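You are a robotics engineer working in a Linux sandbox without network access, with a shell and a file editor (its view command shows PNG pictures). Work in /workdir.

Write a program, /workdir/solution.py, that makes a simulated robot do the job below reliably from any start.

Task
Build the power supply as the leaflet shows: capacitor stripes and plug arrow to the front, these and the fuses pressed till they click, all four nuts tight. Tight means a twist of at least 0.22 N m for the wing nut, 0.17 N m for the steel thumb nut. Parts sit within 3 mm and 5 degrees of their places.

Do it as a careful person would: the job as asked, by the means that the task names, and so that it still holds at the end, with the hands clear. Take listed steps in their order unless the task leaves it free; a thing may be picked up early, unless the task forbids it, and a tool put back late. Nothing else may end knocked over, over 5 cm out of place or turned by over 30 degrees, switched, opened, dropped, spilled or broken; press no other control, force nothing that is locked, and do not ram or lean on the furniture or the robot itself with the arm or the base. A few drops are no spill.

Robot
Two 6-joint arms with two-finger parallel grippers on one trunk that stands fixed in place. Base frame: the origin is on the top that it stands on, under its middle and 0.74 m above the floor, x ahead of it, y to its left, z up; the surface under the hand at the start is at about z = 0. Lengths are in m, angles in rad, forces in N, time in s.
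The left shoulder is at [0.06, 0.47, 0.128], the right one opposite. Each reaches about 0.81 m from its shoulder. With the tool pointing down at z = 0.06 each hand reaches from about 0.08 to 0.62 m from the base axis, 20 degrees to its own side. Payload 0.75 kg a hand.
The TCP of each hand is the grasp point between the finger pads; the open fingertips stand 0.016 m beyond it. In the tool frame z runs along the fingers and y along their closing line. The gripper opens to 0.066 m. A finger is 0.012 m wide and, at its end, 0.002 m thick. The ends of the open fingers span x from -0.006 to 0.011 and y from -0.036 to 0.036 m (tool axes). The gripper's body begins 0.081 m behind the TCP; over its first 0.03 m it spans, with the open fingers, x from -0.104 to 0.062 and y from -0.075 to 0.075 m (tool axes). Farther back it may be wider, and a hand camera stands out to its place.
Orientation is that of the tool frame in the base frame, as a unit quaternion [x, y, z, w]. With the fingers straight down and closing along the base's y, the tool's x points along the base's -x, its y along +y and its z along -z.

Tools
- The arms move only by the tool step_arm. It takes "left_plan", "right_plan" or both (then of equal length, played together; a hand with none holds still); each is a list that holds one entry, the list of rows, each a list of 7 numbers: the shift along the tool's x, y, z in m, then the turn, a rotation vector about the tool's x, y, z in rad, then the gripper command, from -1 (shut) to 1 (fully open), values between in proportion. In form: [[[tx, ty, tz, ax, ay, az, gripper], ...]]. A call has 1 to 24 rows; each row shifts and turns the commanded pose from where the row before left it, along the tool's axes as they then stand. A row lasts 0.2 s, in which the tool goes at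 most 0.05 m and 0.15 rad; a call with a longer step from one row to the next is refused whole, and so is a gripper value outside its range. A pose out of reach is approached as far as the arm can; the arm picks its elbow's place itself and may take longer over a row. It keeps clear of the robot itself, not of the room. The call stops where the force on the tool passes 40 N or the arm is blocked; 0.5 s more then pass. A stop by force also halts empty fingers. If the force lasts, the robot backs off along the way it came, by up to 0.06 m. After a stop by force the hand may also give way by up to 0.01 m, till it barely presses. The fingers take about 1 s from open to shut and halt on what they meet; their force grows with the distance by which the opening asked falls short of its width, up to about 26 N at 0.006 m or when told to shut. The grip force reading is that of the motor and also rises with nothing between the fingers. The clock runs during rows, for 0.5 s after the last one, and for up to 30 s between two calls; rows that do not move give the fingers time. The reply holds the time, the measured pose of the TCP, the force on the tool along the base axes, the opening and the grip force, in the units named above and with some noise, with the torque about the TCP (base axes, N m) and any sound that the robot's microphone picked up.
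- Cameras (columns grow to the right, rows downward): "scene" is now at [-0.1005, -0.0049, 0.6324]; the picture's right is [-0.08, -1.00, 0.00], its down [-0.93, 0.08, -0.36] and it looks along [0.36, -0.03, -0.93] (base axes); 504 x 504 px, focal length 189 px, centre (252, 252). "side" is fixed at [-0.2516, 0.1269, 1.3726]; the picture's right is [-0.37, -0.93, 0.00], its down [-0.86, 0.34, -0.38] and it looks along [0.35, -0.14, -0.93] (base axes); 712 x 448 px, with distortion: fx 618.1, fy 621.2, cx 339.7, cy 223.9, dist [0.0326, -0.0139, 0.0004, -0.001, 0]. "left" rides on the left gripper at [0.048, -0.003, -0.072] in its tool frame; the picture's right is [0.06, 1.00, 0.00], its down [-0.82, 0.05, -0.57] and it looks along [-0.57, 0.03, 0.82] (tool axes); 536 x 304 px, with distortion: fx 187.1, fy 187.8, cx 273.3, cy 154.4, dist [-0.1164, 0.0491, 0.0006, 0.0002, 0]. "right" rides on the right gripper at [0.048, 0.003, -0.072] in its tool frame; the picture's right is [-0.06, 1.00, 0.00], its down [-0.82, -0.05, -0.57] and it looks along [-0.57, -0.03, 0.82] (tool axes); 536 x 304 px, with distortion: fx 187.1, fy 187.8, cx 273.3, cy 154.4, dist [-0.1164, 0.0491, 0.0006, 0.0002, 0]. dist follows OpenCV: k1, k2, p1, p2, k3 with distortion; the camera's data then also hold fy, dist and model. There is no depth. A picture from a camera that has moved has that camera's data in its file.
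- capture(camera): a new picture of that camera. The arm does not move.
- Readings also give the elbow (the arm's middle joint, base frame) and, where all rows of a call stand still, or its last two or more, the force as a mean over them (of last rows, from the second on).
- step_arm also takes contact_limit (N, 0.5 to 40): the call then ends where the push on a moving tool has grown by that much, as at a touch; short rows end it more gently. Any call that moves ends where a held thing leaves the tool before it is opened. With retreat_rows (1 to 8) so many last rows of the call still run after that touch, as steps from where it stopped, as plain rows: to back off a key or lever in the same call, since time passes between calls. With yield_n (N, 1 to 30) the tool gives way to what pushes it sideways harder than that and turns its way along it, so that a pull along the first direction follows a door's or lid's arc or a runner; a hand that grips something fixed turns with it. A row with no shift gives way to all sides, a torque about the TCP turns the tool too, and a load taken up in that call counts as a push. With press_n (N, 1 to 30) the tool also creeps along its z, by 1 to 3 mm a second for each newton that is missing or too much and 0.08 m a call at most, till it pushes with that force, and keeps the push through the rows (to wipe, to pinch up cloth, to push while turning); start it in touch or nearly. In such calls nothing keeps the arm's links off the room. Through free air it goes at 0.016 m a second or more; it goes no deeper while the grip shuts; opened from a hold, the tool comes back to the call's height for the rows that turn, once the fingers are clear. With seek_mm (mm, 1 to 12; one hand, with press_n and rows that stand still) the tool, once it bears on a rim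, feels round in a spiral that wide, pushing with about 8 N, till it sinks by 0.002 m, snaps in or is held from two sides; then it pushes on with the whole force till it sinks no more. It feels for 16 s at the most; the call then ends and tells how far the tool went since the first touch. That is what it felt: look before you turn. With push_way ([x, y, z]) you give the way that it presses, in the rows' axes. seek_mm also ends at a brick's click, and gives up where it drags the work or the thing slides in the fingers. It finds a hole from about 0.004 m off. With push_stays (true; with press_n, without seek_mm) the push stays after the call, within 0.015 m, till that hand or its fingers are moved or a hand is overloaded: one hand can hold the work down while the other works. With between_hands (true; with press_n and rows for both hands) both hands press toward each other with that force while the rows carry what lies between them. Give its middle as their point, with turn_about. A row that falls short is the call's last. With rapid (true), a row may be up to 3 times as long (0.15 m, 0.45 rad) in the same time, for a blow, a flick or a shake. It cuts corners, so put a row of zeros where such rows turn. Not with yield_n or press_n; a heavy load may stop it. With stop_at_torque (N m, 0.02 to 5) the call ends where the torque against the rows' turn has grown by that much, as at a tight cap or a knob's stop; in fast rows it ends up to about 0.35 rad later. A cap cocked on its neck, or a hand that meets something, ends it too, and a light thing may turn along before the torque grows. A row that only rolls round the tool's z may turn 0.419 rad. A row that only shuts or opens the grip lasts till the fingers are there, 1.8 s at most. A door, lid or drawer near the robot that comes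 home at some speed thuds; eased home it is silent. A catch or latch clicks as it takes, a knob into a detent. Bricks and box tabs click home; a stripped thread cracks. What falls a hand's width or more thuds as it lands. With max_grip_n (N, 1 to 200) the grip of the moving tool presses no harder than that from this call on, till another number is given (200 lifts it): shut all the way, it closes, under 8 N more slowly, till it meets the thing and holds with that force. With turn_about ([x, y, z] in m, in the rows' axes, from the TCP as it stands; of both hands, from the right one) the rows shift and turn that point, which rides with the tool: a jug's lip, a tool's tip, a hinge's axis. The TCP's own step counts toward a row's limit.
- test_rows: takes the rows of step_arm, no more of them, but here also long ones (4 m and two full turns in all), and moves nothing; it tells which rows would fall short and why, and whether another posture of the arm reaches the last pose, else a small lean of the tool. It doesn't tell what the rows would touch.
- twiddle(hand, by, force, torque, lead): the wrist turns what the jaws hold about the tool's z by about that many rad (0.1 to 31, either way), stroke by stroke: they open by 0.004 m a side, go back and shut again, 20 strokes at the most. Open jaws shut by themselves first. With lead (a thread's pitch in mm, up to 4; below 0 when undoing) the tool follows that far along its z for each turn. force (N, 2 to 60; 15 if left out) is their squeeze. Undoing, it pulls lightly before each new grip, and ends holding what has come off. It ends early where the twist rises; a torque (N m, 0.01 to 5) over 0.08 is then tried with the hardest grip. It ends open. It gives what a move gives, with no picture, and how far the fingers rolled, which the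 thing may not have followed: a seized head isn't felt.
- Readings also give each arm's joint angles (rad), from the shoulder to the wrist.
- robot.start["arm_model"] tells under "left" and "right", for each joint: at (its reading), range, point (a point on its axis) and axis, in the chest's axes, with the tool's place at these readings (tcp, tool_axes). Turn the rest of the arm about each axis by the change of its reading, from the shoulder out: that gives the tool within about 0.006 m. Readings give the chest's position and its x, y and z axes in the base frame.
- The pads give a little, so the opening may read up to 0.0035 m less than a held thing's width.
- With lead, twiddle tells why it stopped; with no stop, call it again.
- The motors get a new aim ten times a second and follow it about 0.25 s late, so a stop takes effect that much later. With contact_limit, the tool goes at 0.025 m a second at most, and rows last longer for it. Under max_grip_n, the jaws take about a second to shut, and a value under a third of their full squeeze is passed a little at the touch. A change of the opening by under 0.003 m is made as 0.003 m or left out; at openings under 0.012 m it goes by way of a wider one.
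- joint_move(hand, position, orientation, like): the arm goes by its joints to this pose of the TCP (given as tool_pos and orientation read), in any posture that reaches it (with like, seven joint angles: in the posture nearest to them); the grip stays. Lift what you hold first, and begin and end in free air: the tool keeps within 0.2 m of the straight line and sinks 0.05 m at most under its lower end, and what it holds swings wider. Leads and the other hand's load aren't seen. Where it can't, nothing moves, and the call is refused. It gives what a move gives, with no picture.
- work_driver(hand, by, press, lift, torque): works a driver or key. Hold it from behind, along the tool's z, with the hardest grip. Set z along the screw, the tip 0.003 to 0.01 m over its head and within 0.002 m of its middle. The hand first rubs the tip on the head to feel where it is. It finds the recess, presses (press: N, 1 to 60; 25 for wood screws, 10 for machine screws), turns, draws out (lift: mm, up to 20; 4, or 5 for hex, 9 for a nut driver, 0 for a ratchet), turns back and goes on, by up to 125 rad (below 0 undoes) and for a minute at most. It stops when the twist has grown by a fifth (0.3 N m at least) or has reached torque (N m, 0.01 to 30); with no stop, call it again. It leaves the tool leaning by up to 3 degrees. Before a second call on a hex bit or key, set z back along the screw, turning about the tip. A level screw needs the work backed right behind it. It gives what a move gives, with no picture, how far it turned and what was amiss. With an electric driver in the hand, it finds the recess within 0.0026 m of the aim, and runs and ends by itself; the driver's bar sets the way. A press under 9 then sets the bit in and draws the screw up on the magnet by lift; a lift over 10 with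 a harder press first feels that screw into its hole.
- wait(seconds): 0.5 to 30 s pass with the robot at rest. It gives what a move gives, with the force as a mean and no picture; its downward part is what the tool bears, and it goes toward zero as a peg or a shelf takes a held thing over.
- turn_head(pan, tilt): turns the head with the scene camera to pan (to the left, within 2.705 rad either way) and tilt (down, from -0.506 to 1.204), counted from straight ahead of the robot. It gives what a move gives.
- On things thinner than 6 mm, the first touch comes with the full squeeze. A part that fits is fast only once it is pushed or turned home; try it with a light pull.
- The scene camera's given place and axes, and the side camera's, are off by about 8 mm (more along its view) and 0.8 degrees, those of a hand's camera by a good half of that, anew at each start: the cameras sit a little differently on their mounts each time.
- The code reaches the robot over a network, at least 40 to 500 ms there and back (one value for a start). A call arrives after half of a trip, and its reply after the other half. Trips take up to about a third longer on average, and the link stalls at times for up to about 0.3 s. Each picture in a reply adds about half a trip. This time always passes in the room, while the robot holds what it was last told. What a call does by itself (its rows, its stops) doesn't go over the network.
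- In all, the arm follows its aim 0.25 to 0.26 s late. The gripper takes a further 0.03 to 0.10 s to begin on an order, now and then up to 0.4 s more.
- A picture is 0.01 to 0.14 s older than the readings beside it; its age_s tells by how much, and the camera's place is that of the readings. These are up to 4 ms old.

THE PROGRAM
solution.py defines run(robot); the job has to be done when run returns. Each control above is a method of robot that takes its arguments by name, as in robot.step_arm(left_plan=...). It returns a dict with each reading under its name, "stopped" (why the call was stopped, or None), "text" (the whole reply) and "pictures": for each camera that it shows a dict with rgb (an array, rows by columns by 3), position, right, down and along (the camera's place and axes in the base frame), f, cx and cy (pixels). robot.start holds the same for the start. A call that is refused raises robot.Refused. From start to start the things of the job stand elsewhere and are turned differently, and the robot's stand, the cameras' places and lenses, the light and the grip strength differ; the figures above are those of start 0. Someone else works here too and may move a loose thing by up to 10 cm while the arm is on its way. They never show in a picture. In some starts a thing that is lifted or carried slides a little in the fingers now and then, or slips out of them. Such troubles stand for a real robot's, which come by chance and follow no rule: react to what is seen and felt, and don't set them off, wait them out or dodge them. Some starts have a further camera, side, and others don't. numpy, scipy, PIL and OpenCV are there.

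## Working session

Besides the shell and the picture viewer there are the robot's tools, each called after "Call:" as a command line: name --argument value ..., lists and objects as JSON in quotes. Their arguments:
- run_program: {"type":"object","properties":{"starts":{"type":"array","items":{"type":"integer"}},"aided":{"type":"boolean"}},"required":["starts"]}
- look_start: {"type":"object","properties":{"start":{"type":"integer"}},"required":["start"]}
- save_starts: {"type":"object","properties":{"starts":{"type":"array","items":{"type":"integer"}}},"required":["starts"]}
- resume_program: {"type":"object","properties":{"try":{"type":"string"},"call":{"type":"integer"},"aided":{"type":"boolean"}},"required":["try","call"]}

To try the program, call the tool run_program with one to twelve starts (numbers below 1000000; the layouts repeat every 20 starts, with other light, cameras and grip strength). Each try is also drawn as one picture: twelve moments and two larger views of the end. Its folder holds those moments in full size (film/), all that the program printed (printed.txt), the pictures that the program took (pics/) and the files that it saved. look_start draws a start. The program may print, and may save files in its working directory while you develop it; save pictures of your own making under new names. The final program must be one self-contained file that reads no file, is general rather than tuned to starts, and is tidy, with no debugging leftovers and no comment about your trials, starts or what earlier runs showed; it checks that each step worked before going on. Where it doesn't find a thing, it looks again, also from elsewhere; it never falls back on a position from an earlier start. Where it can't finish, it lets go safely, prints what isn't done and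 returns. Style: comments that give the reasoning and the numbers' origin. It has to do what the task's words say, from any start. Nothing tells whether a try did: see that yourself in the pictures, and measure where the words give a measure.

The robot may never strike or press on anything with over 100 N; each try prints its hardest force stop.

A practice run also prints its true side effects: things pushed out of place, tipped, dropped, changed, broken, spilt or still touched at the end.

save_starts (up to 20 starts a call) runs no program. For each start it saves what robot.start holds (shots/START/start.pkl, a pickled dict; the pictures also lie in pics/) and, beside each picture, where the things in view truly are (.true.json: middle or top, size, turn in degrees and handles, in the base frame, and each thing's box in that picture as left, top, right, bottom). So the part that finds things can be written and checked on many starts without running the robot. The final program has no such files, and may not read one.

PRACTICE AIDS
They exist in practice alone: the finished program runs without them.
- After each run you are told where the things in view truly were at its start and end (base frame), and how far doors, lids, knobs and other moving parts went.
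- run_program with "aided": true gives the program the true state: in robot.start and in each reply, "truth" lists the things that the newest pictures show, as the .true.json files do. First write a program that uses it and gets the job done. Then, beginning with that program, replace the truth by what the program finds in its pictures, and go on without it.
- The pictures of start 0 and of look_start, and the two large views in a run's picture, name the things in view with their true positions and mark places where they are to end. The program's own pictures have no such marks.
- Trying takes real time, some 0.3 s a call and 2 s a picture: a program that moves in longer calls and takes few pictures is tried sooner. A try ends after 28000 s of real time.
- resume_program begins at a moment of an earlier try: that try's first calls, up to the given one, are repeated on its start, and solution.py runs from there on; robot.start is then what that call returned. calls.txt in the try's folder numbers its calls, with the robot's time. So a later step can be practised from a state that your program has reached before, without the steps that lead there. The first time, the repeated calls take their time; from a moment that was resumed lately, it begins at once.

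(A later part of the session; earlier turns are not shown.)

```bash
cd /workdir && cat src/e_arm.py
```

```text
# ---------------------------------------------------------------------------------------------
# The arms.
# ---------------------------------------------------------------------------------------------
MOVING = [0, 1, 3, 4, 5, 6]  # the third of the seven readings is not a joint
# What makes the true hand differ from the read one, with its likely size: the zeros of the six
# joints, the shift and turn of the camera on its mount, and the shift and tilt of the arm's foot.
ERROR_SPREAD = np.array([0.015, 0.008, 0.006, 0.04, 0.04, 0.04, 4, 4, 6, 0.006, 0.006, 0.006,
                         8, 4, 3, 0.006, 0.006, 0.0001])
STIFFNESS = np.array([290, 290, 240, 100, 100, 30.0])  # N m / rad, from force readings against lag
SCATTER = np.array([1.3, 1.9, 2.6, 1.9, 3.4, 2.0]) / 1000  # rad, of where each joint stops after like moves


class Arm:
    """Moves the true tool, given what is known of the errors, in spite of the joints' friction."""

    def __init__(self, robot, hand):
        self.robot, self.hand = robot, hand
        start, model = robot.start, robot.start["arm_model"][hand]
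        chest = pose(1000 * np.array(start["chest position"]), turn(turn_of(np.transpose(start["chest axes"]))))
        self.zero, self.limits = np.array(model["at"])[MOVING], np.array(model["range"])[MOVING]
        self.points = carry(chest, 1000 * np.array(model["point"])[MOVING])
        self.axes = unit(np.array(model["axis"])[MOVING]) @ chest[:3, :3].T
        self.end = chest @ pose(1000 * np.array(model["tcp"]), turn(turn_of(np.transpose(model["tool_axes"]))))
        self.clockwise = np.sign(self.axes[5] @ self.end[:3, 2])  # the way of the last joint that tightens a nut
        self.errors = np.zeros(18)
        self.slot = None  # where its errors lie in the world's covariance
        self.joints = self.zero.copy()
        self.aim = None  # the commanded joints; the robot doesn't tell them
        self.friction = np.ones(6)  # relative to the typical one
        self.sense = np.zeros(6)  # the way each joint was last driven
        self.lag_doubt = np.diag(np.repeat([0, 0.25 ** 2], 6))  # covariance of commanded pose and friction
        self.push = 0.0  # N, with which the tool is to bear down; below 0 for a load
        self.grip = 1.0
        self.mounts = []
        self.read(start)
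        self.lose_aim()

    # Kinematics

    def chain(self, joints):
        """The tool's pose, the joints' axes and points on them, without errors."""
        axes, points, frame = np.zeros((6, 3)), np.zeros((6, 3)), np.eye(4)
        for i, (axis, point) in enumerate(zip(self.axes, self.points)):
            axes[i], points[i] = frame[:3, :3] @ axis, carry(frame, point)
            spin = turn(axis * (joints[i] - self.zero[i]))
            frame = frame @ pose(point - spin @ point, spin)
        return frame @ self.end, axes, points

    def foot(self):
        tilt, shoulder = turn(self.errors[15:]), self.points[1]
        return pose(shoulder - tilt @ shoulder + self.errors[12:15], tilt)

    def tool(self, joints=None):
        """The true pose of the tool at these readings of the joints, or at the present ones."""
        return self.foot() @ self.chain((self.joints if joints is None else joints) + self.errors[:6])[0]

    def mount(self):
        """The true pose of the camera in the tool's frame."""
        told = self.told_mount
        return pose(told[:3, 3] + self.errors[6:9], turn(self.errors[9:12]) @ told[:3, :3])

    def jacobian(self, joints, point):
        """The shift of a point that rides on the tool, and the tool's turn, per turn of each joint."""
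        _, axes, points = self.chain(joints + self.errors[:6])
        axes = axes @ self.foot()[:3, :3].T
        return np.vstack([np.cross(axes, point - carry(self.foot(), points)).T, axes.T])

    def error_jacobian(self, joints, point):
        """The same for a point that rides on the camera, per change of each of the 18 errors."""
        tool, none = self.tool(joints), np.zeros((3, 3))
        axes, eye = tool[:3, :3], carry(tool, self.mount()[:3, 3])
        return np.hstack([self.jacobian(joints, point), np.block([
            [axes, np.cross(axes.T, point - eye).T, np.eye(3), np.cross(np.eye(3), point - self.points[1]).T],
            [none, axes, none, np.eye(3)]])])

    def solve(self, target, joints, true=True):
        """The joint readings, near the given ones, that bring the true (or the read) tool to a pose."""
        offsets = self.errors[:6] if true else 0
        target = inverse(self.foot()) @ target if true else target
        joints = joints + offsets
        for _ in range(40):
            frame, axes, points = self.chain(joints)
            miss = np.r_[target[:3, 3] - frame[:3, 3], turn_of(target[:3, :3] @ frame[:3, :3].T)]
            step = np.linalg.solve(np.vstack([np.cross(axes, frame[:3, 3] - points).T, axes.T]), miss)
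            joints = joints + step / max(1, abs(step).max() / 0.4)
            if abs(step).max() < 1e-4:
                return joints - offsets
        raise Failed(f"out of the {self.hand} arm's reach")

    def posture(self, target):
        """The joints for a pose, with the wrist's roll wound into its range."""
        joints = self.solve(target, self.joints)
        joints[5] = wrapped(joints[5])
        if (joints < self.limits[:, 0] + 0.06).any() or (joints > self.limits[:, 1] - 0.06).any():
            raise Failed(f"out of the {self.hand} arm's reach")
        return joints

    # Readings

    def read(self, reply):
        def get(name):
            return np.array(reply[f"{self.hand}_{name}"], float)

        self.reply = reply
        self.told = pose(1000 * get("tool_pos"), Rotation.from_quat(get("orientation")).as_matrix())
        # The angles are rounded to 1 mrad, half a mm at the tool; the tool's pose refines them.
        coarse = get("joint angles")[MOVING]
        frame, axes, points = self.chain(coarse)
        weight = np.repeat([1 / 0.05, 1 / 0.0008], 3)
        slope = np.vstack([np.cross(axes, frame[:3, 3] - points).T, axes.T]) * weight[:, None]
        miss = np.r_[self.told[:3, 3] - frame[:3, 3], turn_of(self.told[:3, :3] @ frame[:3, :3].T)] * weight
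        self.joints = coarse + np.linalg.solve(slope.T @ slope + np.eye(6) / 0.0004 ** 2, slope.T @ miss)
        self.force = get("mean force" if f"{self.hand}_mean force" in reply else "contact_force")
        self.torque = get("torque")
        self.opening = 1000 * float(get("grip_width"))

    def look(self):
        view = View(self.robot.capture(camera=self.hand)["pictures"][self.hand], self)
        # The camera's told place on the hand: readings are rounded, so all pictures so far are averaged.
        self.mounts.append(inverse(self.told) @ view.told)
        if len(self.mounts) <= SURVEY_VIEWS:
            mean = np.mean(self.mounts, 0)
            self.told_mount = pose(mean[:3, 3], turn(turn_of(mean[:3, :3])))
        return view

    # Motion

    def lag(self, joints):
        """How far each joint's command leads it (rad): for the sag, and for the friction against either way.

        Both were fitted to readings in free air. The shoulder's grow with the weight's lever, for
        which the reaches of elbow and wrist stand.
        """
        frame, axes, points = self.chain(joints)
        lever = (points[2] + points[4] - 2 * points[1]) @ np.cross(axes[1], Z) / 1000
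        sag = np.array([0, 3.3 - 28.6 * lever, -4, 0, 0, 0])
        sag -= self.push * np.cross(axes, frame[:3, 3] - points)[:, 2] / STIFFNESS
        return sag / 1000, np.array([2.5, 5.2 + 13.7 * lever, 6.3, 1.8, 3.9, 2.6]) / 1000

    def command(self, joints, sense):
        sag, friction = self.lag(joints)
        return joints + sag + friction * self.friction * sense

    def send(self, aims, rest=0, **options):
        """Plays commanded joints, one per row, then so many still rows. Tells whether all were played."""
        rows, last = [], self.chain(self.aim)[0]
        for aim in aims:
            frame = self.chain(aim)[0]
            step = inverse(last) @ frame
            shift, spin = step[:3, 3], turn_of(step[:3, :3])
            parts = int(max(length(shift) / 49, length(spin) / 0.149)) + 1  # a row's limits
            for part in range(parts):
                rows.append([*(shift / parts / 1000) @ turn(spin * part / parts), *spin / parts, self.grip])
            last, self.aim = frame, aim.copy()
        return self.play(rows + [[0, 0, 0, 0, 0, 0, self.grip]] * rest, **options)

    def play(self, rows, **options):
        for first in range(0, len(rows), 24):
            plan = [[float(number) for number in row] for row in rows[first:first + 24]]
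            self.read(self.robot.step_arm(**{f"{self.hand}_plan": [plan]}, **options))
            if self.reply["stopped"] or "out of reach" in self.reply["text"]:
                self.lose_aim()
                return False
        return True

    def lose_aim(self):
        """After a stop the robot commands about the pose that it is in."""
        self.sense = np.zeros(6)
        self.aim = self.command(self.joints, self.sense)
        slope = self.jacobian(self.joints, np.zeros(3)) * (0.002, 0.01, 0.006, 0.003, 0.005, 0.005)
        self.lag_doubt[:6, :6] += slope @ slope.T

    def follow(self, path, rest=0, free=True, **options):
        """Drives the joints along a path. Each command leads by the friction against the way ahead."""
        path = np.array([self.joints, *path])
        senses, sense = [], self.sense
        for i in range(1, len(path)):
            ahead = path[min(i + 1, len(path) - 1)] - path[max(i - 2, 0)]
            sense = np.where(abs(ahead) > 0.0012, np.sign(ahead), 0.5 * sense)
            senses.append(sense)
        aims = [self.command(joints, sense) for joints, sense in zip(path[1:], senses)]
        if abs(senses[0] - self.sense)[1:3].max() > 0.6:
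            # The big joints' slack is taken up first, or the wrist would swing out before they start.
            aims.insert(0, self.command(path[0], 0.8 * senses[0]))
        self.sense = sense
        done = self.send(aims, rest, **options)
        if done and free:
            self.learn(path)
        return done

    def learn(self, path):
        """Corrects aim and friction by where the joints came to rest (a Kalman filter).

        Rows are steps from the last commanded pose, so an error in that pose stays one rigid shift and turn.
        """
        twist = self.jacobian(self.joints, np.zeros(3))
        drift = twist * (0.0002 + 0.001 * min(abs(path[-1] - path[0])[:5].max(), 1))
        self.lag_doubt[:6, :6] += drift @ drift.T
        friction = self.lag(self.joints)[1]
        slid = ((self.joints - path[0]) * self.sense > 0.004) & (abs(self.sense) == 1)
        miss = self.aim - self.command(self.joints, self.sense)
        slope = np.hstack([np.linalg.inv(twist), np.diag(friction * self.sense)])
        expected = slope @ self.lag_doubt @ slope.T + np.diag((SCATTER + ~slid * friction) ** 2)
        gain = self.lag_doubt @ slope.T @ np.linalg.inv(expected)
        self.lag_doubt -= gain @ expected @ gain.T
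        self.aim -= slope[:, :6] @ gain[:6] @ miss
        self.friction = np.clip(self.friction + gain[6:] @ miss, 0.4, 2)

    def path(self, targets, step):
        """Joints along straight lines through true tool poses, so many mm apart."""
        path = [self.joints]
        for target in targets:
            first, last = path[-1], self.posture(target)
            start = self.tool(first)[:3, 3]
            count = int(max(length(target[:3, 3] - start) / step, length(last - first) / 0.135)) + 1
            for share in np.arange(1, count) / count:
                guess = first + share * (last - first)
                between = pose(start + share * (target[:3, 3] - start), self.tool(guess)[:3, :3])
                path.append(self.solve(between, guess))
            path.append(last)
        return path[1:]

    def move(self, *targets, step=35, **options):
        return self.follow(self.path(targets, step), **options)

    def roll(self, angle, pace=0.4, rest=0, **options):
        """Turns the last joint alone, above 0 clockwise from above. Tells whether it went all the way."""
        count = int(abs(angle) / pace) + 1
        self.aim[5] += self.clockwise * angle
        return self.play([[0, 0, 0, 0, 0, step, self.grip] for step in [angle / count] * count + [0] * rest], **options)

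    def set_opening(self, opening):
        """Takes effect with the next rows."""
        self.grip = float(np.clip(opening / 33 - 1, -1, 1))
```

```bash
cd /workdir && cat src/f_world.py
```

```text
# ---------------------------------------------------------------------------------------------
# What is known of the bench: one Kalman filter over both arms' errors and all things' poses.
# ---------------------------------------------------------------------------------------------
class Thing:
    def __init__(self, kind, slot):
        self.kind, self.slot = kind, slot
        self.pose = None  # in the base frame, or in the tool's frame while an arm holds it; None if lost
        self.holder = None
        self.mounted = False

    def where(self, joints=None):
        return self.holder.tool(joints) @ self.pose if self.holder else self.pose


def spread(level, height, lean, swing):
    """Standard deviations of a thing's pose: along x and y, along z, about x and y, about z."""
    return np.array([level, level, height, lean, lean, swing]) + 1e-6


class Sight:
    """How a thing's edges fit a picture."""

    def __init__(self, step, information, agreeing, expected):
        self.step, self.information = step, information  # the pose's correction, and how well it is known
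        self.agreeing, self.expected = agreeing, expected  # numbers of edge points
        self.share = agreeing / max(expected, 1)


class World:
    JITTER = slice(0, 6)  # what the joints differ by from their readings in one picture
    JITTER_SPREAD = np.array([0.4, 0.4, 0.4, 0.8, 0.8, 1.0]) / 1000
    NOISE = 0.35  # px, of one edge point
    BIAS = 0.25  # px, common to a whole curve: blur and glare make light things look larger
    LEAST = spread(0.08, 0.08, 0.002, 0.001)  # no picture is trusted farther than this

    def __init__(self, arms):
        self.arms, self.things = arms, []
        self.cov = np.zeros((6, 6))
        for arm in arms:
            arm.slot = self._grow(18)
            self.reset(arm.slot, ERROR_SPREAD)

    def _grow(self, size):
        self.cov = np.pad(self.cov, (0, size))
        return slice(len(self.cov) - size, len(self.cov))

    def reset(self, slot, deviations):
        self.cov[slot], self.cov[:, slot] = 0, 0
        self.cov[slot, slot] = np.diag(np.square(deviations))

    def doubt(self, thing, deviations):
        self.cov[thing.slot, thing.slot] += np.diag(np.square(deviations))

    def add(self, kind):
        self.things.append(Thing(kind, self._grow(6)))
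        return self.things[-1]

    def put(self, thing, frame, deviations, holder=None):
        thing.pose, thing.holder = frame, holder
        self.reset(thing.slot, deviations)

    def camera(self, view):
        return view.arm.tool(view.joints) @ view.arm.mount() if view.arm else view.told

    @staticmethod
    def solids_of(kind, frame):
        """Per solid: the matrix from the base frame into its own, its half sizes, whether it is round."""
        into = np.tile(inverse(frame), (len(kind.solids), 1, 1))
        into[:, :3, 3] -= kind.solids[:, :3]
        return into, kind.solids[:, 3:6], kind.solids[:, 6] > 0

    def solids(self, without=()):
        things = [thing for thing in self.things if thing.pose is not None and thing not in without]
        return [np.concatenate(column) for column in zip(*(self.solids_of(t.kind, t.where()) for t in things))]

    @staticmethod
    def hidden(points, eye, solids):
        """Which points have a solid between them and the eye. Solids shrink so as not to hide their own edges."""
        into, half, is_round = solids
        half = np.maximum(half - 0.3, 0.05)[:, None]
        start = points @ into[:, :3, :3].transpose(0, 2, 1) + into[:, None, :3, 3]
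        ray = (into[:, :3, :3] @ eye + into[:, :3, 3])[:, None] - start + 1e-9
        ends = np.stack([(-half - start) / ray, (half - start) / ray])
        enter, leave = ends.min(0).max(-1), ends.max(0).min(-1)
        flat_start, flat_ray = start[..., :2], ray[..., :2]
        nearest = np.clip(-dot(flat_start, flat_ray) / dot(flat_ray, flat_ray), np.maximum(enter, 0), leave)
        within = length(flat_start + nearest[..., None] * flat_ray) < half[..., 0]
        return ((enter < leave) & (leave > 0) & (enter < 1) & (within | ~is_round[:, None])).any(0)

    def clearance(self, points, without=()):
        """The least distance from any of the points to any thing."""
        into, half, is_round = self.solids(without=without)
        local = abs(points @ into[:, :3, :3].transpose(0, 2, 1) + into[:, None, :3, 3])
        beyond = local - half[:, None]
        beyond[is_round, :, 0] = length(local[is_round, :, :2]) - half[is_round, :1]
        beyond[is_round, :, 1] = -99
        return (length(np.maximum(beyond, 0)) + np.minimum(beyond.max(-1), 0)).min()

    def _slope(self, view, thing):
        """How a thing seems to shift and turn along its own axes, per change of each unknown."""
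        frame = thing.where(view.joints)
        seeming = -np.kron(np.eye(2), frame[:3, :3].T) @ view.arm.error_jacobian(view.joints, frame[:3, 3])
        if thing.holder:  # it rides with the tool, so only the camera's mount counts
            seeming[:, :6], seeming[:, 12:] = 0, 0
        slope = np.zeros((6, len(self.cov)))
        slope[:, self.JITTER], slope[:, view.arm.slot], slope[:, thing.slot] = seeming[:, :6], seeming, np.eye(6)
        return slope

    def _edges(self, view, kind, relative, keep):
        """The pixels of the edge points in view, their normals, and how a change of pose moves them along these."""
        point, outward, counts = kind.seen_from(inverse(relative)[:3, 3])
        seen = carry(relative, point)
        pixels = view.pixels(seen)
        keep = keep & counts & view.shows(seen, pixels)
        point, seen, pixels = point[keep], seen[keep], pixels[keep]
        flow = (view.pixels(seen[:, None] + 0.01 * relative[:3, :3].T) - pixels[:, None]) * 100
        normals = unit(np.einsum("na,nak->nk", kind.edges[keep, 3:6], flow))[:, ::-1] * (1, -1)
        normals *= np.sign(np.einsum("na,nak,nk->n", outward[keep], flow, normals))[:, None]
        gain = np.einsum("nak,nk->na", flow, normals)
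        return keep, pixels, normals, np.c_[gain, np.cross(point, gain)]

    def _snap(self, view, kind, relative, open_to_view, stiffness, step, reach):
        """Pulls a shape's edges onto the picture's, from coarse to fine."""
        while True:
            keep, pixels, normals, slope = self._edges(view, kind, nudged(relative, step), open_to_view)
            if len(pixels) < 8:
                return None
            offsets, found = view.edge_offsets(pixels, normals, kind.edges[keep, 9:12], reach)
            goal = offsets + slope @ step
            member = kind.edges[keep, 14] == np.arange(kind.curves)[:, None]
            for scale in (reach / 1.5, reach / 2.5, reach / 3):  # strays count less and less
                noise = max(self.NOISE, reach / 6)
                weight = found / (1 + ((goal - slope @ step) / scale) ** 2) ** 2 / noise ** 2
                weighted = slope.T * weight
                weighted -= (weighted @ member.T / (member @ weight + self.BIAS ** -2)) @ (member * weight)
                step = np.linalg.solve(weighted @ slope + stiffness, weighted @ goal)
            if reach <= 2:
                return Sight(step, weighted @ slope, (found & (abs(goal - slope @ step) < 0.8)).sum(), len(goal))
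            reach = max(2, round(reach * 0.6))

    def sight(self, view, kind, frame, prior, solids):
        """The best fit of a shape near a pose with that covariance; None if too little of it is in view."""
        camera = self.camera(view)
        relative = inverse(camera) @ frame
        points = carry(frame, kind.seen_from(inverse(relative)[:3, 3])[0])
        rays = camera[:3, 3] - points
        # Farther off or flatter, neighbouring edges blur into each other.
        near = (length(rays) < 200 + 2.5 * kind.radius) & (rays[:, 2] > 0.4 * length(rays))
        keep = self._edges(view, kind, relative, near)[0]
        if keep.sum() < 8:
            return None
        open_to_view = near & ~self.hidden(points, camera[:3, 3], solids)
        slope = self._edges(view, kind, relative, open_to_view)[3]
        if len(slope) < 8:
            return None
        blur = np.sqrt(dot(slope @ prior, slope).max())  # px
        reach = int(np.clip(1.5 + 2.5 * blur, 3, 3 + kind.radius / 12))
        # Where the doubt is wider than edges can be told apart, many first guesses compete.
        guesses = np.random.default_rng(0).multivariate_normal(np.zeros(6), prior, int(min(6 * (blur / reach) ** 2, 50)))
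        stiffness = np.linalg.inv(prior)
        sights = [self._snap(view, kind, relative, open_to_view, stiffness, guess, reach)
                  for guess in [np.zeros(6), *guesses]]
        return max(filter(None, sights), key=lambda s: s.agreeing - s.step @ stiffness @ s.step / 4, default=None)

    def measure(self, view, thing, solids=None):
        """Learns from one thing in a picture. True if it is where expected, False if not, None if out of view."""
        slope = self._slope(view, thing)
        prior = slope @ self.cov @ slope.T + np.diag(self.LEAST ** 2)
        sight = self.sight(view, thing.kind, thing.where(view.joints), prior, solids or self.solids())
        TRACE('sight', self, view, thing, sight, prior)
        if sight is None:
            return None
        stiffness = np.linalg.inv(prior)
        if sight.share < 0.5 or sight.agreeing < 8 or sight.step @ stiffness @ sight.step > 30:
            return False
        gain = self.cov @ slope.T @ stiffness
        self.cov -= gain @ (prior - np.linalg.inv(sight.information + stiffness)) @ gain.T
        self._correct(gain @ sight.step, view)
        return True

    def _correct(self, change, view):
        view.joints = view.joints + change[self.JITTER]
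        for arm in self.arms:
            arm.errors += change[arm.slot]
        for thing in self.things:
            if thing.pose is not None:
                thing.pose = nudged(thing.pose, change[thing.slot])

    def observe(self, view):
        """Learns from all things in a hand's picture, the best known first; tells the outcome for each."""
        view.locate()
        self.reset(self.JITTER, self.JITTER_SPREAD)
        solids = self.solids()
        things = [thing for thing in self.things if thing.pose is not None and thing.holder in (None, view.arm)]
        return {thing: self.measure(view, thing, solids) for thing in things}

    def matches(self, view, thing, frames):
        """How strongly a thing's edges show at each of these poses: near 0 by chance, 0.2 to 0.7 if it is there."""
        kind, camera, others, scores = thing.kind, self.camera(view), self.solids([thing]), []
        near = length((others[0] @ frames[0][:, 3])[:, :3]) < 50 + length(others[1])
        for frame in frames:
            relative = inverse(camera) @ frame
            solids = [np.concatenate([a[near], b]) for a, b in zip(others, self.solids_of(kind, frame))]
            points = carry(frame, kind.seen_from(inverse(relative)[:3, 3])[0])
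            _, pixels, normals, _ = self._edges(view, kind, relative, ~self.hidden(points, camera[:3, 3], solids))
            scores.append(view.edge_strengths(pixels, normals).sum() / (len(pixels) + 4) if len(pixels) else 0)
        return np.array(scores)

    def plan_view(self, views, xs, ys, height):
        """The log colours of a level grid, blended from the pictures that see it best, and where any does."""
        grid = np.stack([*np.meshgrid(xs, ys, indexing="ij"), np.full((len(xs), len(ys)), height)], -1)
        total, weights = 0, 0
        for view in views:
            camera = self.camera(view)
            seen = carry(inverse(camera), grid).astype(np.float32)
            pixels = view.pixels(seen)
            distance = length(seen)
            weight = view.shows(seen, pixels) * ((camera[2, 3] - height) / distance) ** 6 * (200 / distance) ** 4
            total, weights = total + np.log(view.colours(pixels) + 12) * weight[..., None], weights + weight
        return (total / (weights[..., None] + 1e-12)).astype(np.float32), weights > 1e-5

    def candidates(self, views, kind, area, height, count):
        """(score, pose) of the best matches of a kind's marks in a convex area, with its origin at that height."""
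        cell = 1.0 if kind.radius < 20 else 2.0
        span = np.arange(-int((kind.radius + 14) / cell), int((kind.radius + 14) / cell) + 1) * cell
        xs, ys = (np.arange(low + span[0], high + span[-1], cell) for low, high in zip(area.min(0), area.max(0)))
        colours, covered = self.plan_view(views, xs, ys, height + kind.face)
        layers = [colours @ mark[0].astype(np.float32) for mark in kind.marks]
        x, y = np.meshgrid(span, span, indexing="ij")
        best, best_angle = np.full(covered.shape, -9.0), np.zeros(covered.shape)
        turns = int(kind.period / min(0.2, 8 / kind.radius)) + 1
        for angle in (np.arange(turns) - turns // 2) * kind.period / turns:
            u, v = x * np.cos(angle) + y * np.sin(angle), y * np.cos(angle) - x * np.sin(angle)
            shares = []
            for layer, (_, high, low, contrast) in zip(layers, kind.marks):
                kernel = high(u, v) / high(u, v).sum() - low(u, v) / low(u, v).sum()
                shares.append(cv2.filter2D(layer, -1, (kernel / contrast).astype(np.float32)))
            score = 0.8 * np.min(shares, 0) + 0.2 * np.mean(shares, 0)  # every mark has to be there
            best_angle[score > best] = angle
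            best = np.maximum(best, score)
        allowed = np.zeros(covered.shape, np.uint8)
        cv2.fillConvexPoly(allowed, np.round((area - (xs[0], ys[0])) / cell)[:, ::-1].astype(np.int32), 1)
        allowed &= cv2.erode(covered.astype(np.uint8), np.ones((len(span) // 2,) * 2))
        best[allowed == 0] = -9
        found = []
        while len(found) < count and best.max() > 0.35:
            i, j = np.unravel_index(best.argmax(), best.shape)
            found.append((best[i, j], pose((xs[i], ys[j], height), turn(Z * best_angle[i, j]))))
            best[np.hypot(xs[:, None] - xs[i], ys - ys[j]) < kind.radius + 3] = -9
        return found
```

```bash
cd /workdir && cat src/g_bench.py src/h_hands.py src/z_run.py
```

```text
# ---------------------------------------------------------------------------------------------
# Finding things.
# ---------------------------------------------------------------------------------------------
# Where each hand looks first: the way from the chassis to the tray's end on its side, and from the
# tray's middle to its back (both 0..1), the TCP's height, the turn toward the chassis and the lean.
# Turns and leans differ widely, since only that tells the errors of the joints from each other.
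SURVEY = [(0.15, 0.0, 170, 0.0, 0.0), (0.15, -0.3, 130, -0.6, 0.15), (0.2, 0.3, 120, 0.8, -0.2),
          (0.35, 0.0, 150, 1.5, 0.3), (0.5, 0.5, 120, 0.0, -0.3), (0.5, 0.0, 100, -0.8, 0.0),
          (0.5, -0.55, 100, 0.3, -0.1), (0.8, -0.55, 100, 1.3, 0.0), (0.8, 0.5, 130, 0.6, -0.25),
          (0.8, -0.1, 150, -0.2, 0.1)]
SURVEY_VIEWS = len(SURVEY)
CLEAR_SIGHT = np.array([-0.2, 0.0, 0.98])  # in the tool's frame: the middle of the view beside the fingers
CAMERA_PLACE = np.array([48.0, 0.0, -72.0])
JUST_FOUND = spread(2.0, 0.3, 0.002, 0.15)


class Bench:
    """The robot, and what it sees on the tray."""

    def __init__(self, robot):
        self.robot = robot
        self.arms = [Arm(robot, "left"), Arm(robot, "right")]
        self.world = World(self.arms)
        self.chassis = self.world.add(CHASSIS)
        self.tray = None  # its four corners

    def find_tray(self):
        """The tray is the largest blue patch in the head's picture, and the chassis lies on it."""
        xs, ys = np.arange(60, 700, 3.0), np.arange(-700, 700, 3.0)
        picture = self.robot.start["pictures"]["scene"]
        for pan, tilt in ((0.0, 1.1), (0.4, 0.9), (-0.4, 0.9), (0.0, 1.1)):
            views = [View(picture)]
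            colours, covered = self.world.plan_view(views, xs, ys, FLOOR + 5)
            blue = covered & (colours @ WARM < -0.3) & (colours @ (Z - Y) > 0.13)
            blue = cv2.morphologyEx(blue.astype(np.uint8), cv2.MORPH_CLOSE, np.ones((9, 9)))
            outlines = cv2.findContours(blue, cv2.RETR_EXTERNAL, cv2.CHAIN_APPROX_SIMPLE)[0]
            if outlines:
                corners = cv2.boxPoints(cv2.minAreaRect(max(outlines, key=cv2.contourArea)))
                self.tray = corners[:, ::-1] * 3.0 + (xs[0], ys[0])
                for _, frame in self.world.candidates(views, CHASSIS, self.tray, FLOOR + CHASSIS.rests[0], 1):
                    return frame
            self.robot.turn_head(pan=pan, tilt=tilt)
            picture = self.robot.capture(camera="scene")["pictures"]["scene"]
        raise Failed("the tray with the chassis was not found")

    def view_from(self, arm, point, height, yaw, lean=0.0):
        """Brings a hand's camera over a point of the tray. Gives its picture in a list, empty if out of reach."""
        axes = turn(Z * yaw) @ turn(-Y * lean) @ DOWN
        eye, ray = axes @ CAMERA_PLACE + Z * height, axes @ CLEAR_SIGHT
        hit = eye + ray * (FLOOR - eye[2]) / ray[2]
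        target = pose((*(point[:2] - hit[:2]), height), axes)
        try:
            path = arm.path([target], 40)
        except Failed:
            return []
        arm.follow(path, rest=1)
        return [arm.look()]

    def survey(self):
        """Looks over the tray with both hands, which finds the parts and the arms' errors together."""
        world, frame = self.world, self.find_tray()
        extent = carry(inverse(frame), np.c_[self.tray, np.zeros(4)])
        left, right = self.arms
        ends = {left: extent[:, 1].max(), right: extent[:, 1].min()}
        self.parking = {arm: pose(carry(frame, (-20, 0.85 * end, 170)), DOWN) for arm, end in ends.items()}
        left.move(self.parking[left])
        views = []
        for arm in (right, left):
            for out, back, height, yaw, lean in SURVEY:
                point = carry(frame, (back * extent[:, 0].max(), out * ends[arm], 0))
                views += self.view_from(arm, point, height, heading(frame) - np.sign(ends[arm]) * yaw, lean)
        self.chassis.pose = frame
        # The errors are too large for one linear step, so the pictures are gone through three
        # times, each time from the result before: twice by the chassis alone, then by all parts.
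        for with_parts in (False, False, True):
            for kind in LOOSE_KINDS if with_parts else []:
                self.search([world.add(kind) for _ in range(kind.count)], views, self.tray)
            world.reset(self.chassis.slot, spread(12, 0, 0, 0.04))
            for arm in self.arms:
                world.reset(arm.slot, ERROR_SPREAD)
            confirmed = [view.arm for view in views if world.observe(view)[self.chassis]]
            TRACE('pass', self, views, confirmed)
            if min(confirmed.count(arm) for arm in self.arms) < 3:
                raise Failed("the hands' cameras did not make out the chassis")

    def search(self, things, views, area):
        """Gives lost things of one kind the places where their marks show and their edges fit."""
        world, kind = self.world, things[0].kind
        solids, found = world.solids(), []
        for rest in kind.rests:
            for score, frame in world.candidates(views, kind, area, FLOOR + rest, kind.count + 12):
                if self.is_free(frame) and len(found) < 2 * len(things) + 6:
                    with_it = [np.concatenate(pair) for pair in zip(solids, world.solids_of(kind, frame))]
                    sights = list(filter(None, (world.sight(view, kind, frame, np.diag(JUST_FOUND ** 2), with_it)
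                                                for view in views)))
                    share = sum(s.agreeing for s in sights) / (sum(s.expected for s in sights) + 5)
                    TRACE('candidate', kind, score, share, frame)
                    if share > 0.5:
                        found.append((share + 0.3 * min(score, 1), frame))
        found.sort(key=lambda entry: -entry[0])
        for thing in things:
            for _, frame in found:
                if self.is_free(frame):
                    world.put(thing, frame, JUST_FOUND)
                    break

    def is_free(self, frame):
        """Whether no known thing stands at a pose's spot."""
        return self.world.clearance(frame[:3, 3] + np.arange(-6, 30, 3)[:, None] * Z) > 2



# ---------------------------------------------------------------------------------------------
# Taking and carrying.
# ---------------------------------------------------------------------------------------------
PINCH = np.array([1.0, 0.0, TIP])  # the middle between the fingertips, in the tool's frame
JUST_TAKEN = spread(0.5, 0.1, 0.005, 0.04)
HELD = spread(0.03, 0.15, 0.003, 0.003)
SLID = spread(0.15, 4.0, 0.05, 0.01)
JUST_PLACED = spread(0.6, 0.5, 0.01, 0.04)


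def hand_points(opening):
    """Points on the fingers, which widen and thicken toward their roots, and under the gripper's body."""
    points = [(x, y, -81) for x in (-100, -50, 0, 60) for y in (-75, 0, 75)]
    for rise in (0, 4, 8, 14, 20, 28, 36, 44, 52, 70):
        for x in np.linspace(-2.5 - 0.38 * rise, 7 + 0.25 * rise, 4):
            for y in np.linspace(0, 2.5 + 0.47 * rise, 3) + opening / 2:
                points += [(x, y, TIP - rise), (x, -y, TIP - rise)]
    return np.array(points)


def raised(frame, height):
    return pose(height * Z) @ frame


def spun(frame, angle):
    return frame @ pose(axes=turn(Z * angle))


def spins(period):
    """The turns about z that leave a thing of this period as it was."""
    return np.arange(0, 2 * np.pi - 0.01, period or np.pi / 12)


class Hands(Bench):
    """Takes things and brings them over their places."""

    def look(self, arm):
        for thing in self.world.things:
            if thing.holder:
                self.world.doubt(thing, HELD)
        self.view = arm.look()
        outcome = self.world.observe(self.view)
        TRACE('look', self, self.view, outcome)
        return outcome

    def merit(self, arm, tool, opening, without):
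        """How good a pose is for a hand: first room for the fingers, then a wrist near its usual roll."""
        try:
            roll = arm.posture(tool)[5]
            arm.posture(raised(tool, 50))
        except Failed:
            return -np.inf
        room = self.world.clearance(carry(tool, hand_points(opening)), without)
        return min(room, 8) - abs(heading(tool @ pose(axes=DOWN))) - 20 * max(abs(roll) - 2.6, 0)

    def travel(self, arm, target):
        """Up, across and down, with hand and load over all that stands between."""
        start = arm.tool()
        held = [thing for thing in self.world.things if thing.holder is arm]
        points = np.vstack([hand_points(66), *(carry(t.pose, t.kind.edges[:, :3] * (1, 1, 0)) for t in held)])
        line = np.linspace(start[:3, 3], target[:3, 3], 2 + int(length(target[:2, 3] - start[:2, 3]) / 10))
        # The tallest loose part is 40 mm high, and may have been moved since it was seen.
        height = FLOOR + 40 + 12 + points[:, 2].max()
        while height < 150 and min(self.world.clearance(points @ end[:3, :3].T + (x, y, height), held)
                                   for x, y, _ in line for end in (start, target)) < 12:
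            height += 8
        corners = [raised(end, height - end[2, 3]) for end in (start, target) if end[2, 3] < height - 1]
        if start[2, 3] < height - 1:
            arm.move(corners.pop(0), step=15)
        if not arm.move(*corners, *corners, target, step=25):
            raise Failed("the hand was stopped on its way")

    def pick(self, arm, thing, goal):
        kind, world = thing.kind, self.world
        opening = min(kind.width + 14, 66)
        grasp = pose((0 if 'nut' in kind.name else 1.5, 0, kind.tips + TIP), DOWN)

        def merit(spin):
            there = max(self.merit(arm, spun(goal, spin + more) @ grasp, kind.width + 6, [thing]) for more in spins(kind.period)) if kind.period else 0
            return there + self.merit(arm, spun(thing.pose, spin) @ grasp, opening, [thing])

        spin = max(spins(kind.period and np.pi), key=merit)

        def target(height=0):
            return raised(pose(thing.pose[:3, 3], turn(Z * (heading(thing.pose) + spin))) @ grasp, height)

        top = (kind.solids[:, 2] + kind.solids[:, 5]).max()
        arm.set_opening(opening)
        self.travel(arm, target(top - kind.tips + 22))
        for height in (top - kind.tips + 6, 0):
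            if not self.look(arm)[thing]:
                raise Failed(f"the {kind.name} is not where it was")
            arm.move(target(height), step=5)
            TRACE('say', 'down', kind.name, (inverse(target(height)) @ arm.tool())[:3, 3])
        if not self.look(arm)[thing]:
            raise Failed(f"the {kind.name} is not where it was")
        arm.set_opening(0)
        arm.send([], rest=2)
        held = inverse(arm.tool()) @ thing.pose
        TRACE('say', 'shut', arm.opening, held[:3, 3], arm.force, arm.reply[arm.hand + '_gripper_force'])
        if abs(arm.opening - kind.width + 1.5) > 3:
            raise Failed(f"the fingers missed the {kind.name}")
        held[1, 3] = 0
        world.put(thing, held, JUST_TAKEN, arm)
        seen = self.look(arm)[thing]
        TRACE('say', 'taken', seen, thing.pose[:3, 3])
        world.reset(thing.slot, HELD)
        arm.push = -3.0 if kind is TRANSFORMER else 0
        arm.move(raised(arm.tool(), 25), step=4)
        seen = self.look(arm)[thing]
        TRACE('say', 'lifted', seen, arm.opening, thing.pose[:3, 3], turn_of(held[:3, :3].T @ thing.pose[:3, :3]) * 57.3)

    def check_hold(self, arm, thing):
        before = thing.pose
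        seen = self.look(arm)[thing]
        if not seen:
            self.world.doubt(thing, SLID)
            seen = self.world.measure(self.view, thing), 'slid'
        TRACE('say', 'hold', seen, arm.opening, thing.pose[:3, 3], turn_of(before[:3, :3].T @ thing.pose[:3, :3]) * 57.3)
        if abs(arm.opening - thing.kind.width + 1.5) > 3:
            raise Failed(f"the {thing.kind.name} slipped out")

    def bring(self, arm, thing, base, place, entry, wound=False):
        """Brings the held thing to just over the height at which it meets what takes it."""
        kind = thing.kind
        spin = max(spins(kind.period), key=lambda spin: self.merit(
            arm, spun(base.pose @ place, spin) @ inverse(thing.pose), kind.width + 6, [thing, base]))
        if wound:
            def roll(spin):
                roll = arm.clockwise * wrapped(arm.solve(spun(base.pose @ place, spin) @ inverse(thing.pose), arm.joints)[5])
                return roll if roll > -2.85 else 9
            spin = min(spins(0), key=roll)

        def target(height=0):
            return raised(spun(base.pose @ place, spin), height) @ inverse(thing.pose)

        self.travel(arm, target(entry + 22))
        for height, step in ((entry + 12, 4), (entry + 4, 2)):
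            self.check_hold(arm, thing)
            arm.move(target(height), step=step)
            TRACE('say', 'over', kind.name, thing.where()[:3, 3] - (base.pose @ place)[:3, 3] - Z * height, arm.force)
        self.check_hold(arm, thing)
        return target

    def lower(self, arm, thing, target, end):
        """Down to so many mm over the seat, in steps so short that an edge in the way meets only some N."""
        def height():
            return arm.tool()[2, 3] - target()[2, 3]

        misses = 0
        while height() > end + 1.0:
            goal = max(height() - 4, end - 1)
            arm.move(target(goal), step=1.7, free=False)
            TRACE('say', 'lower', goal, thing.where()[:3, 3] - (target(goal) @ thing.pose)[:3, 3], arm.force)
            if height() > goal + 2:
                misses += 1
                if misses > 5:
                    return False
                arm.move(target(height() + 4), step=2, free=False)
                self.check_hold(arm, thing)
        return True

    def release(self, arm, thing, frame):
        arm.set_opening(thing.kind.width + 7)
        arm.send([], rest=2)
        self.world.put(thing, frame, JUST_PLACED)
        arm.push = 0
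        arm.move(raised(arm.tool(), 30), step=6)
        seen = self.look(arm)[thing]
        TRACE('say', 'released', seen, (inverse(frame) @ thing.pose)[:3, 3])

def run(robot):
    Bench(robot).survey()
```

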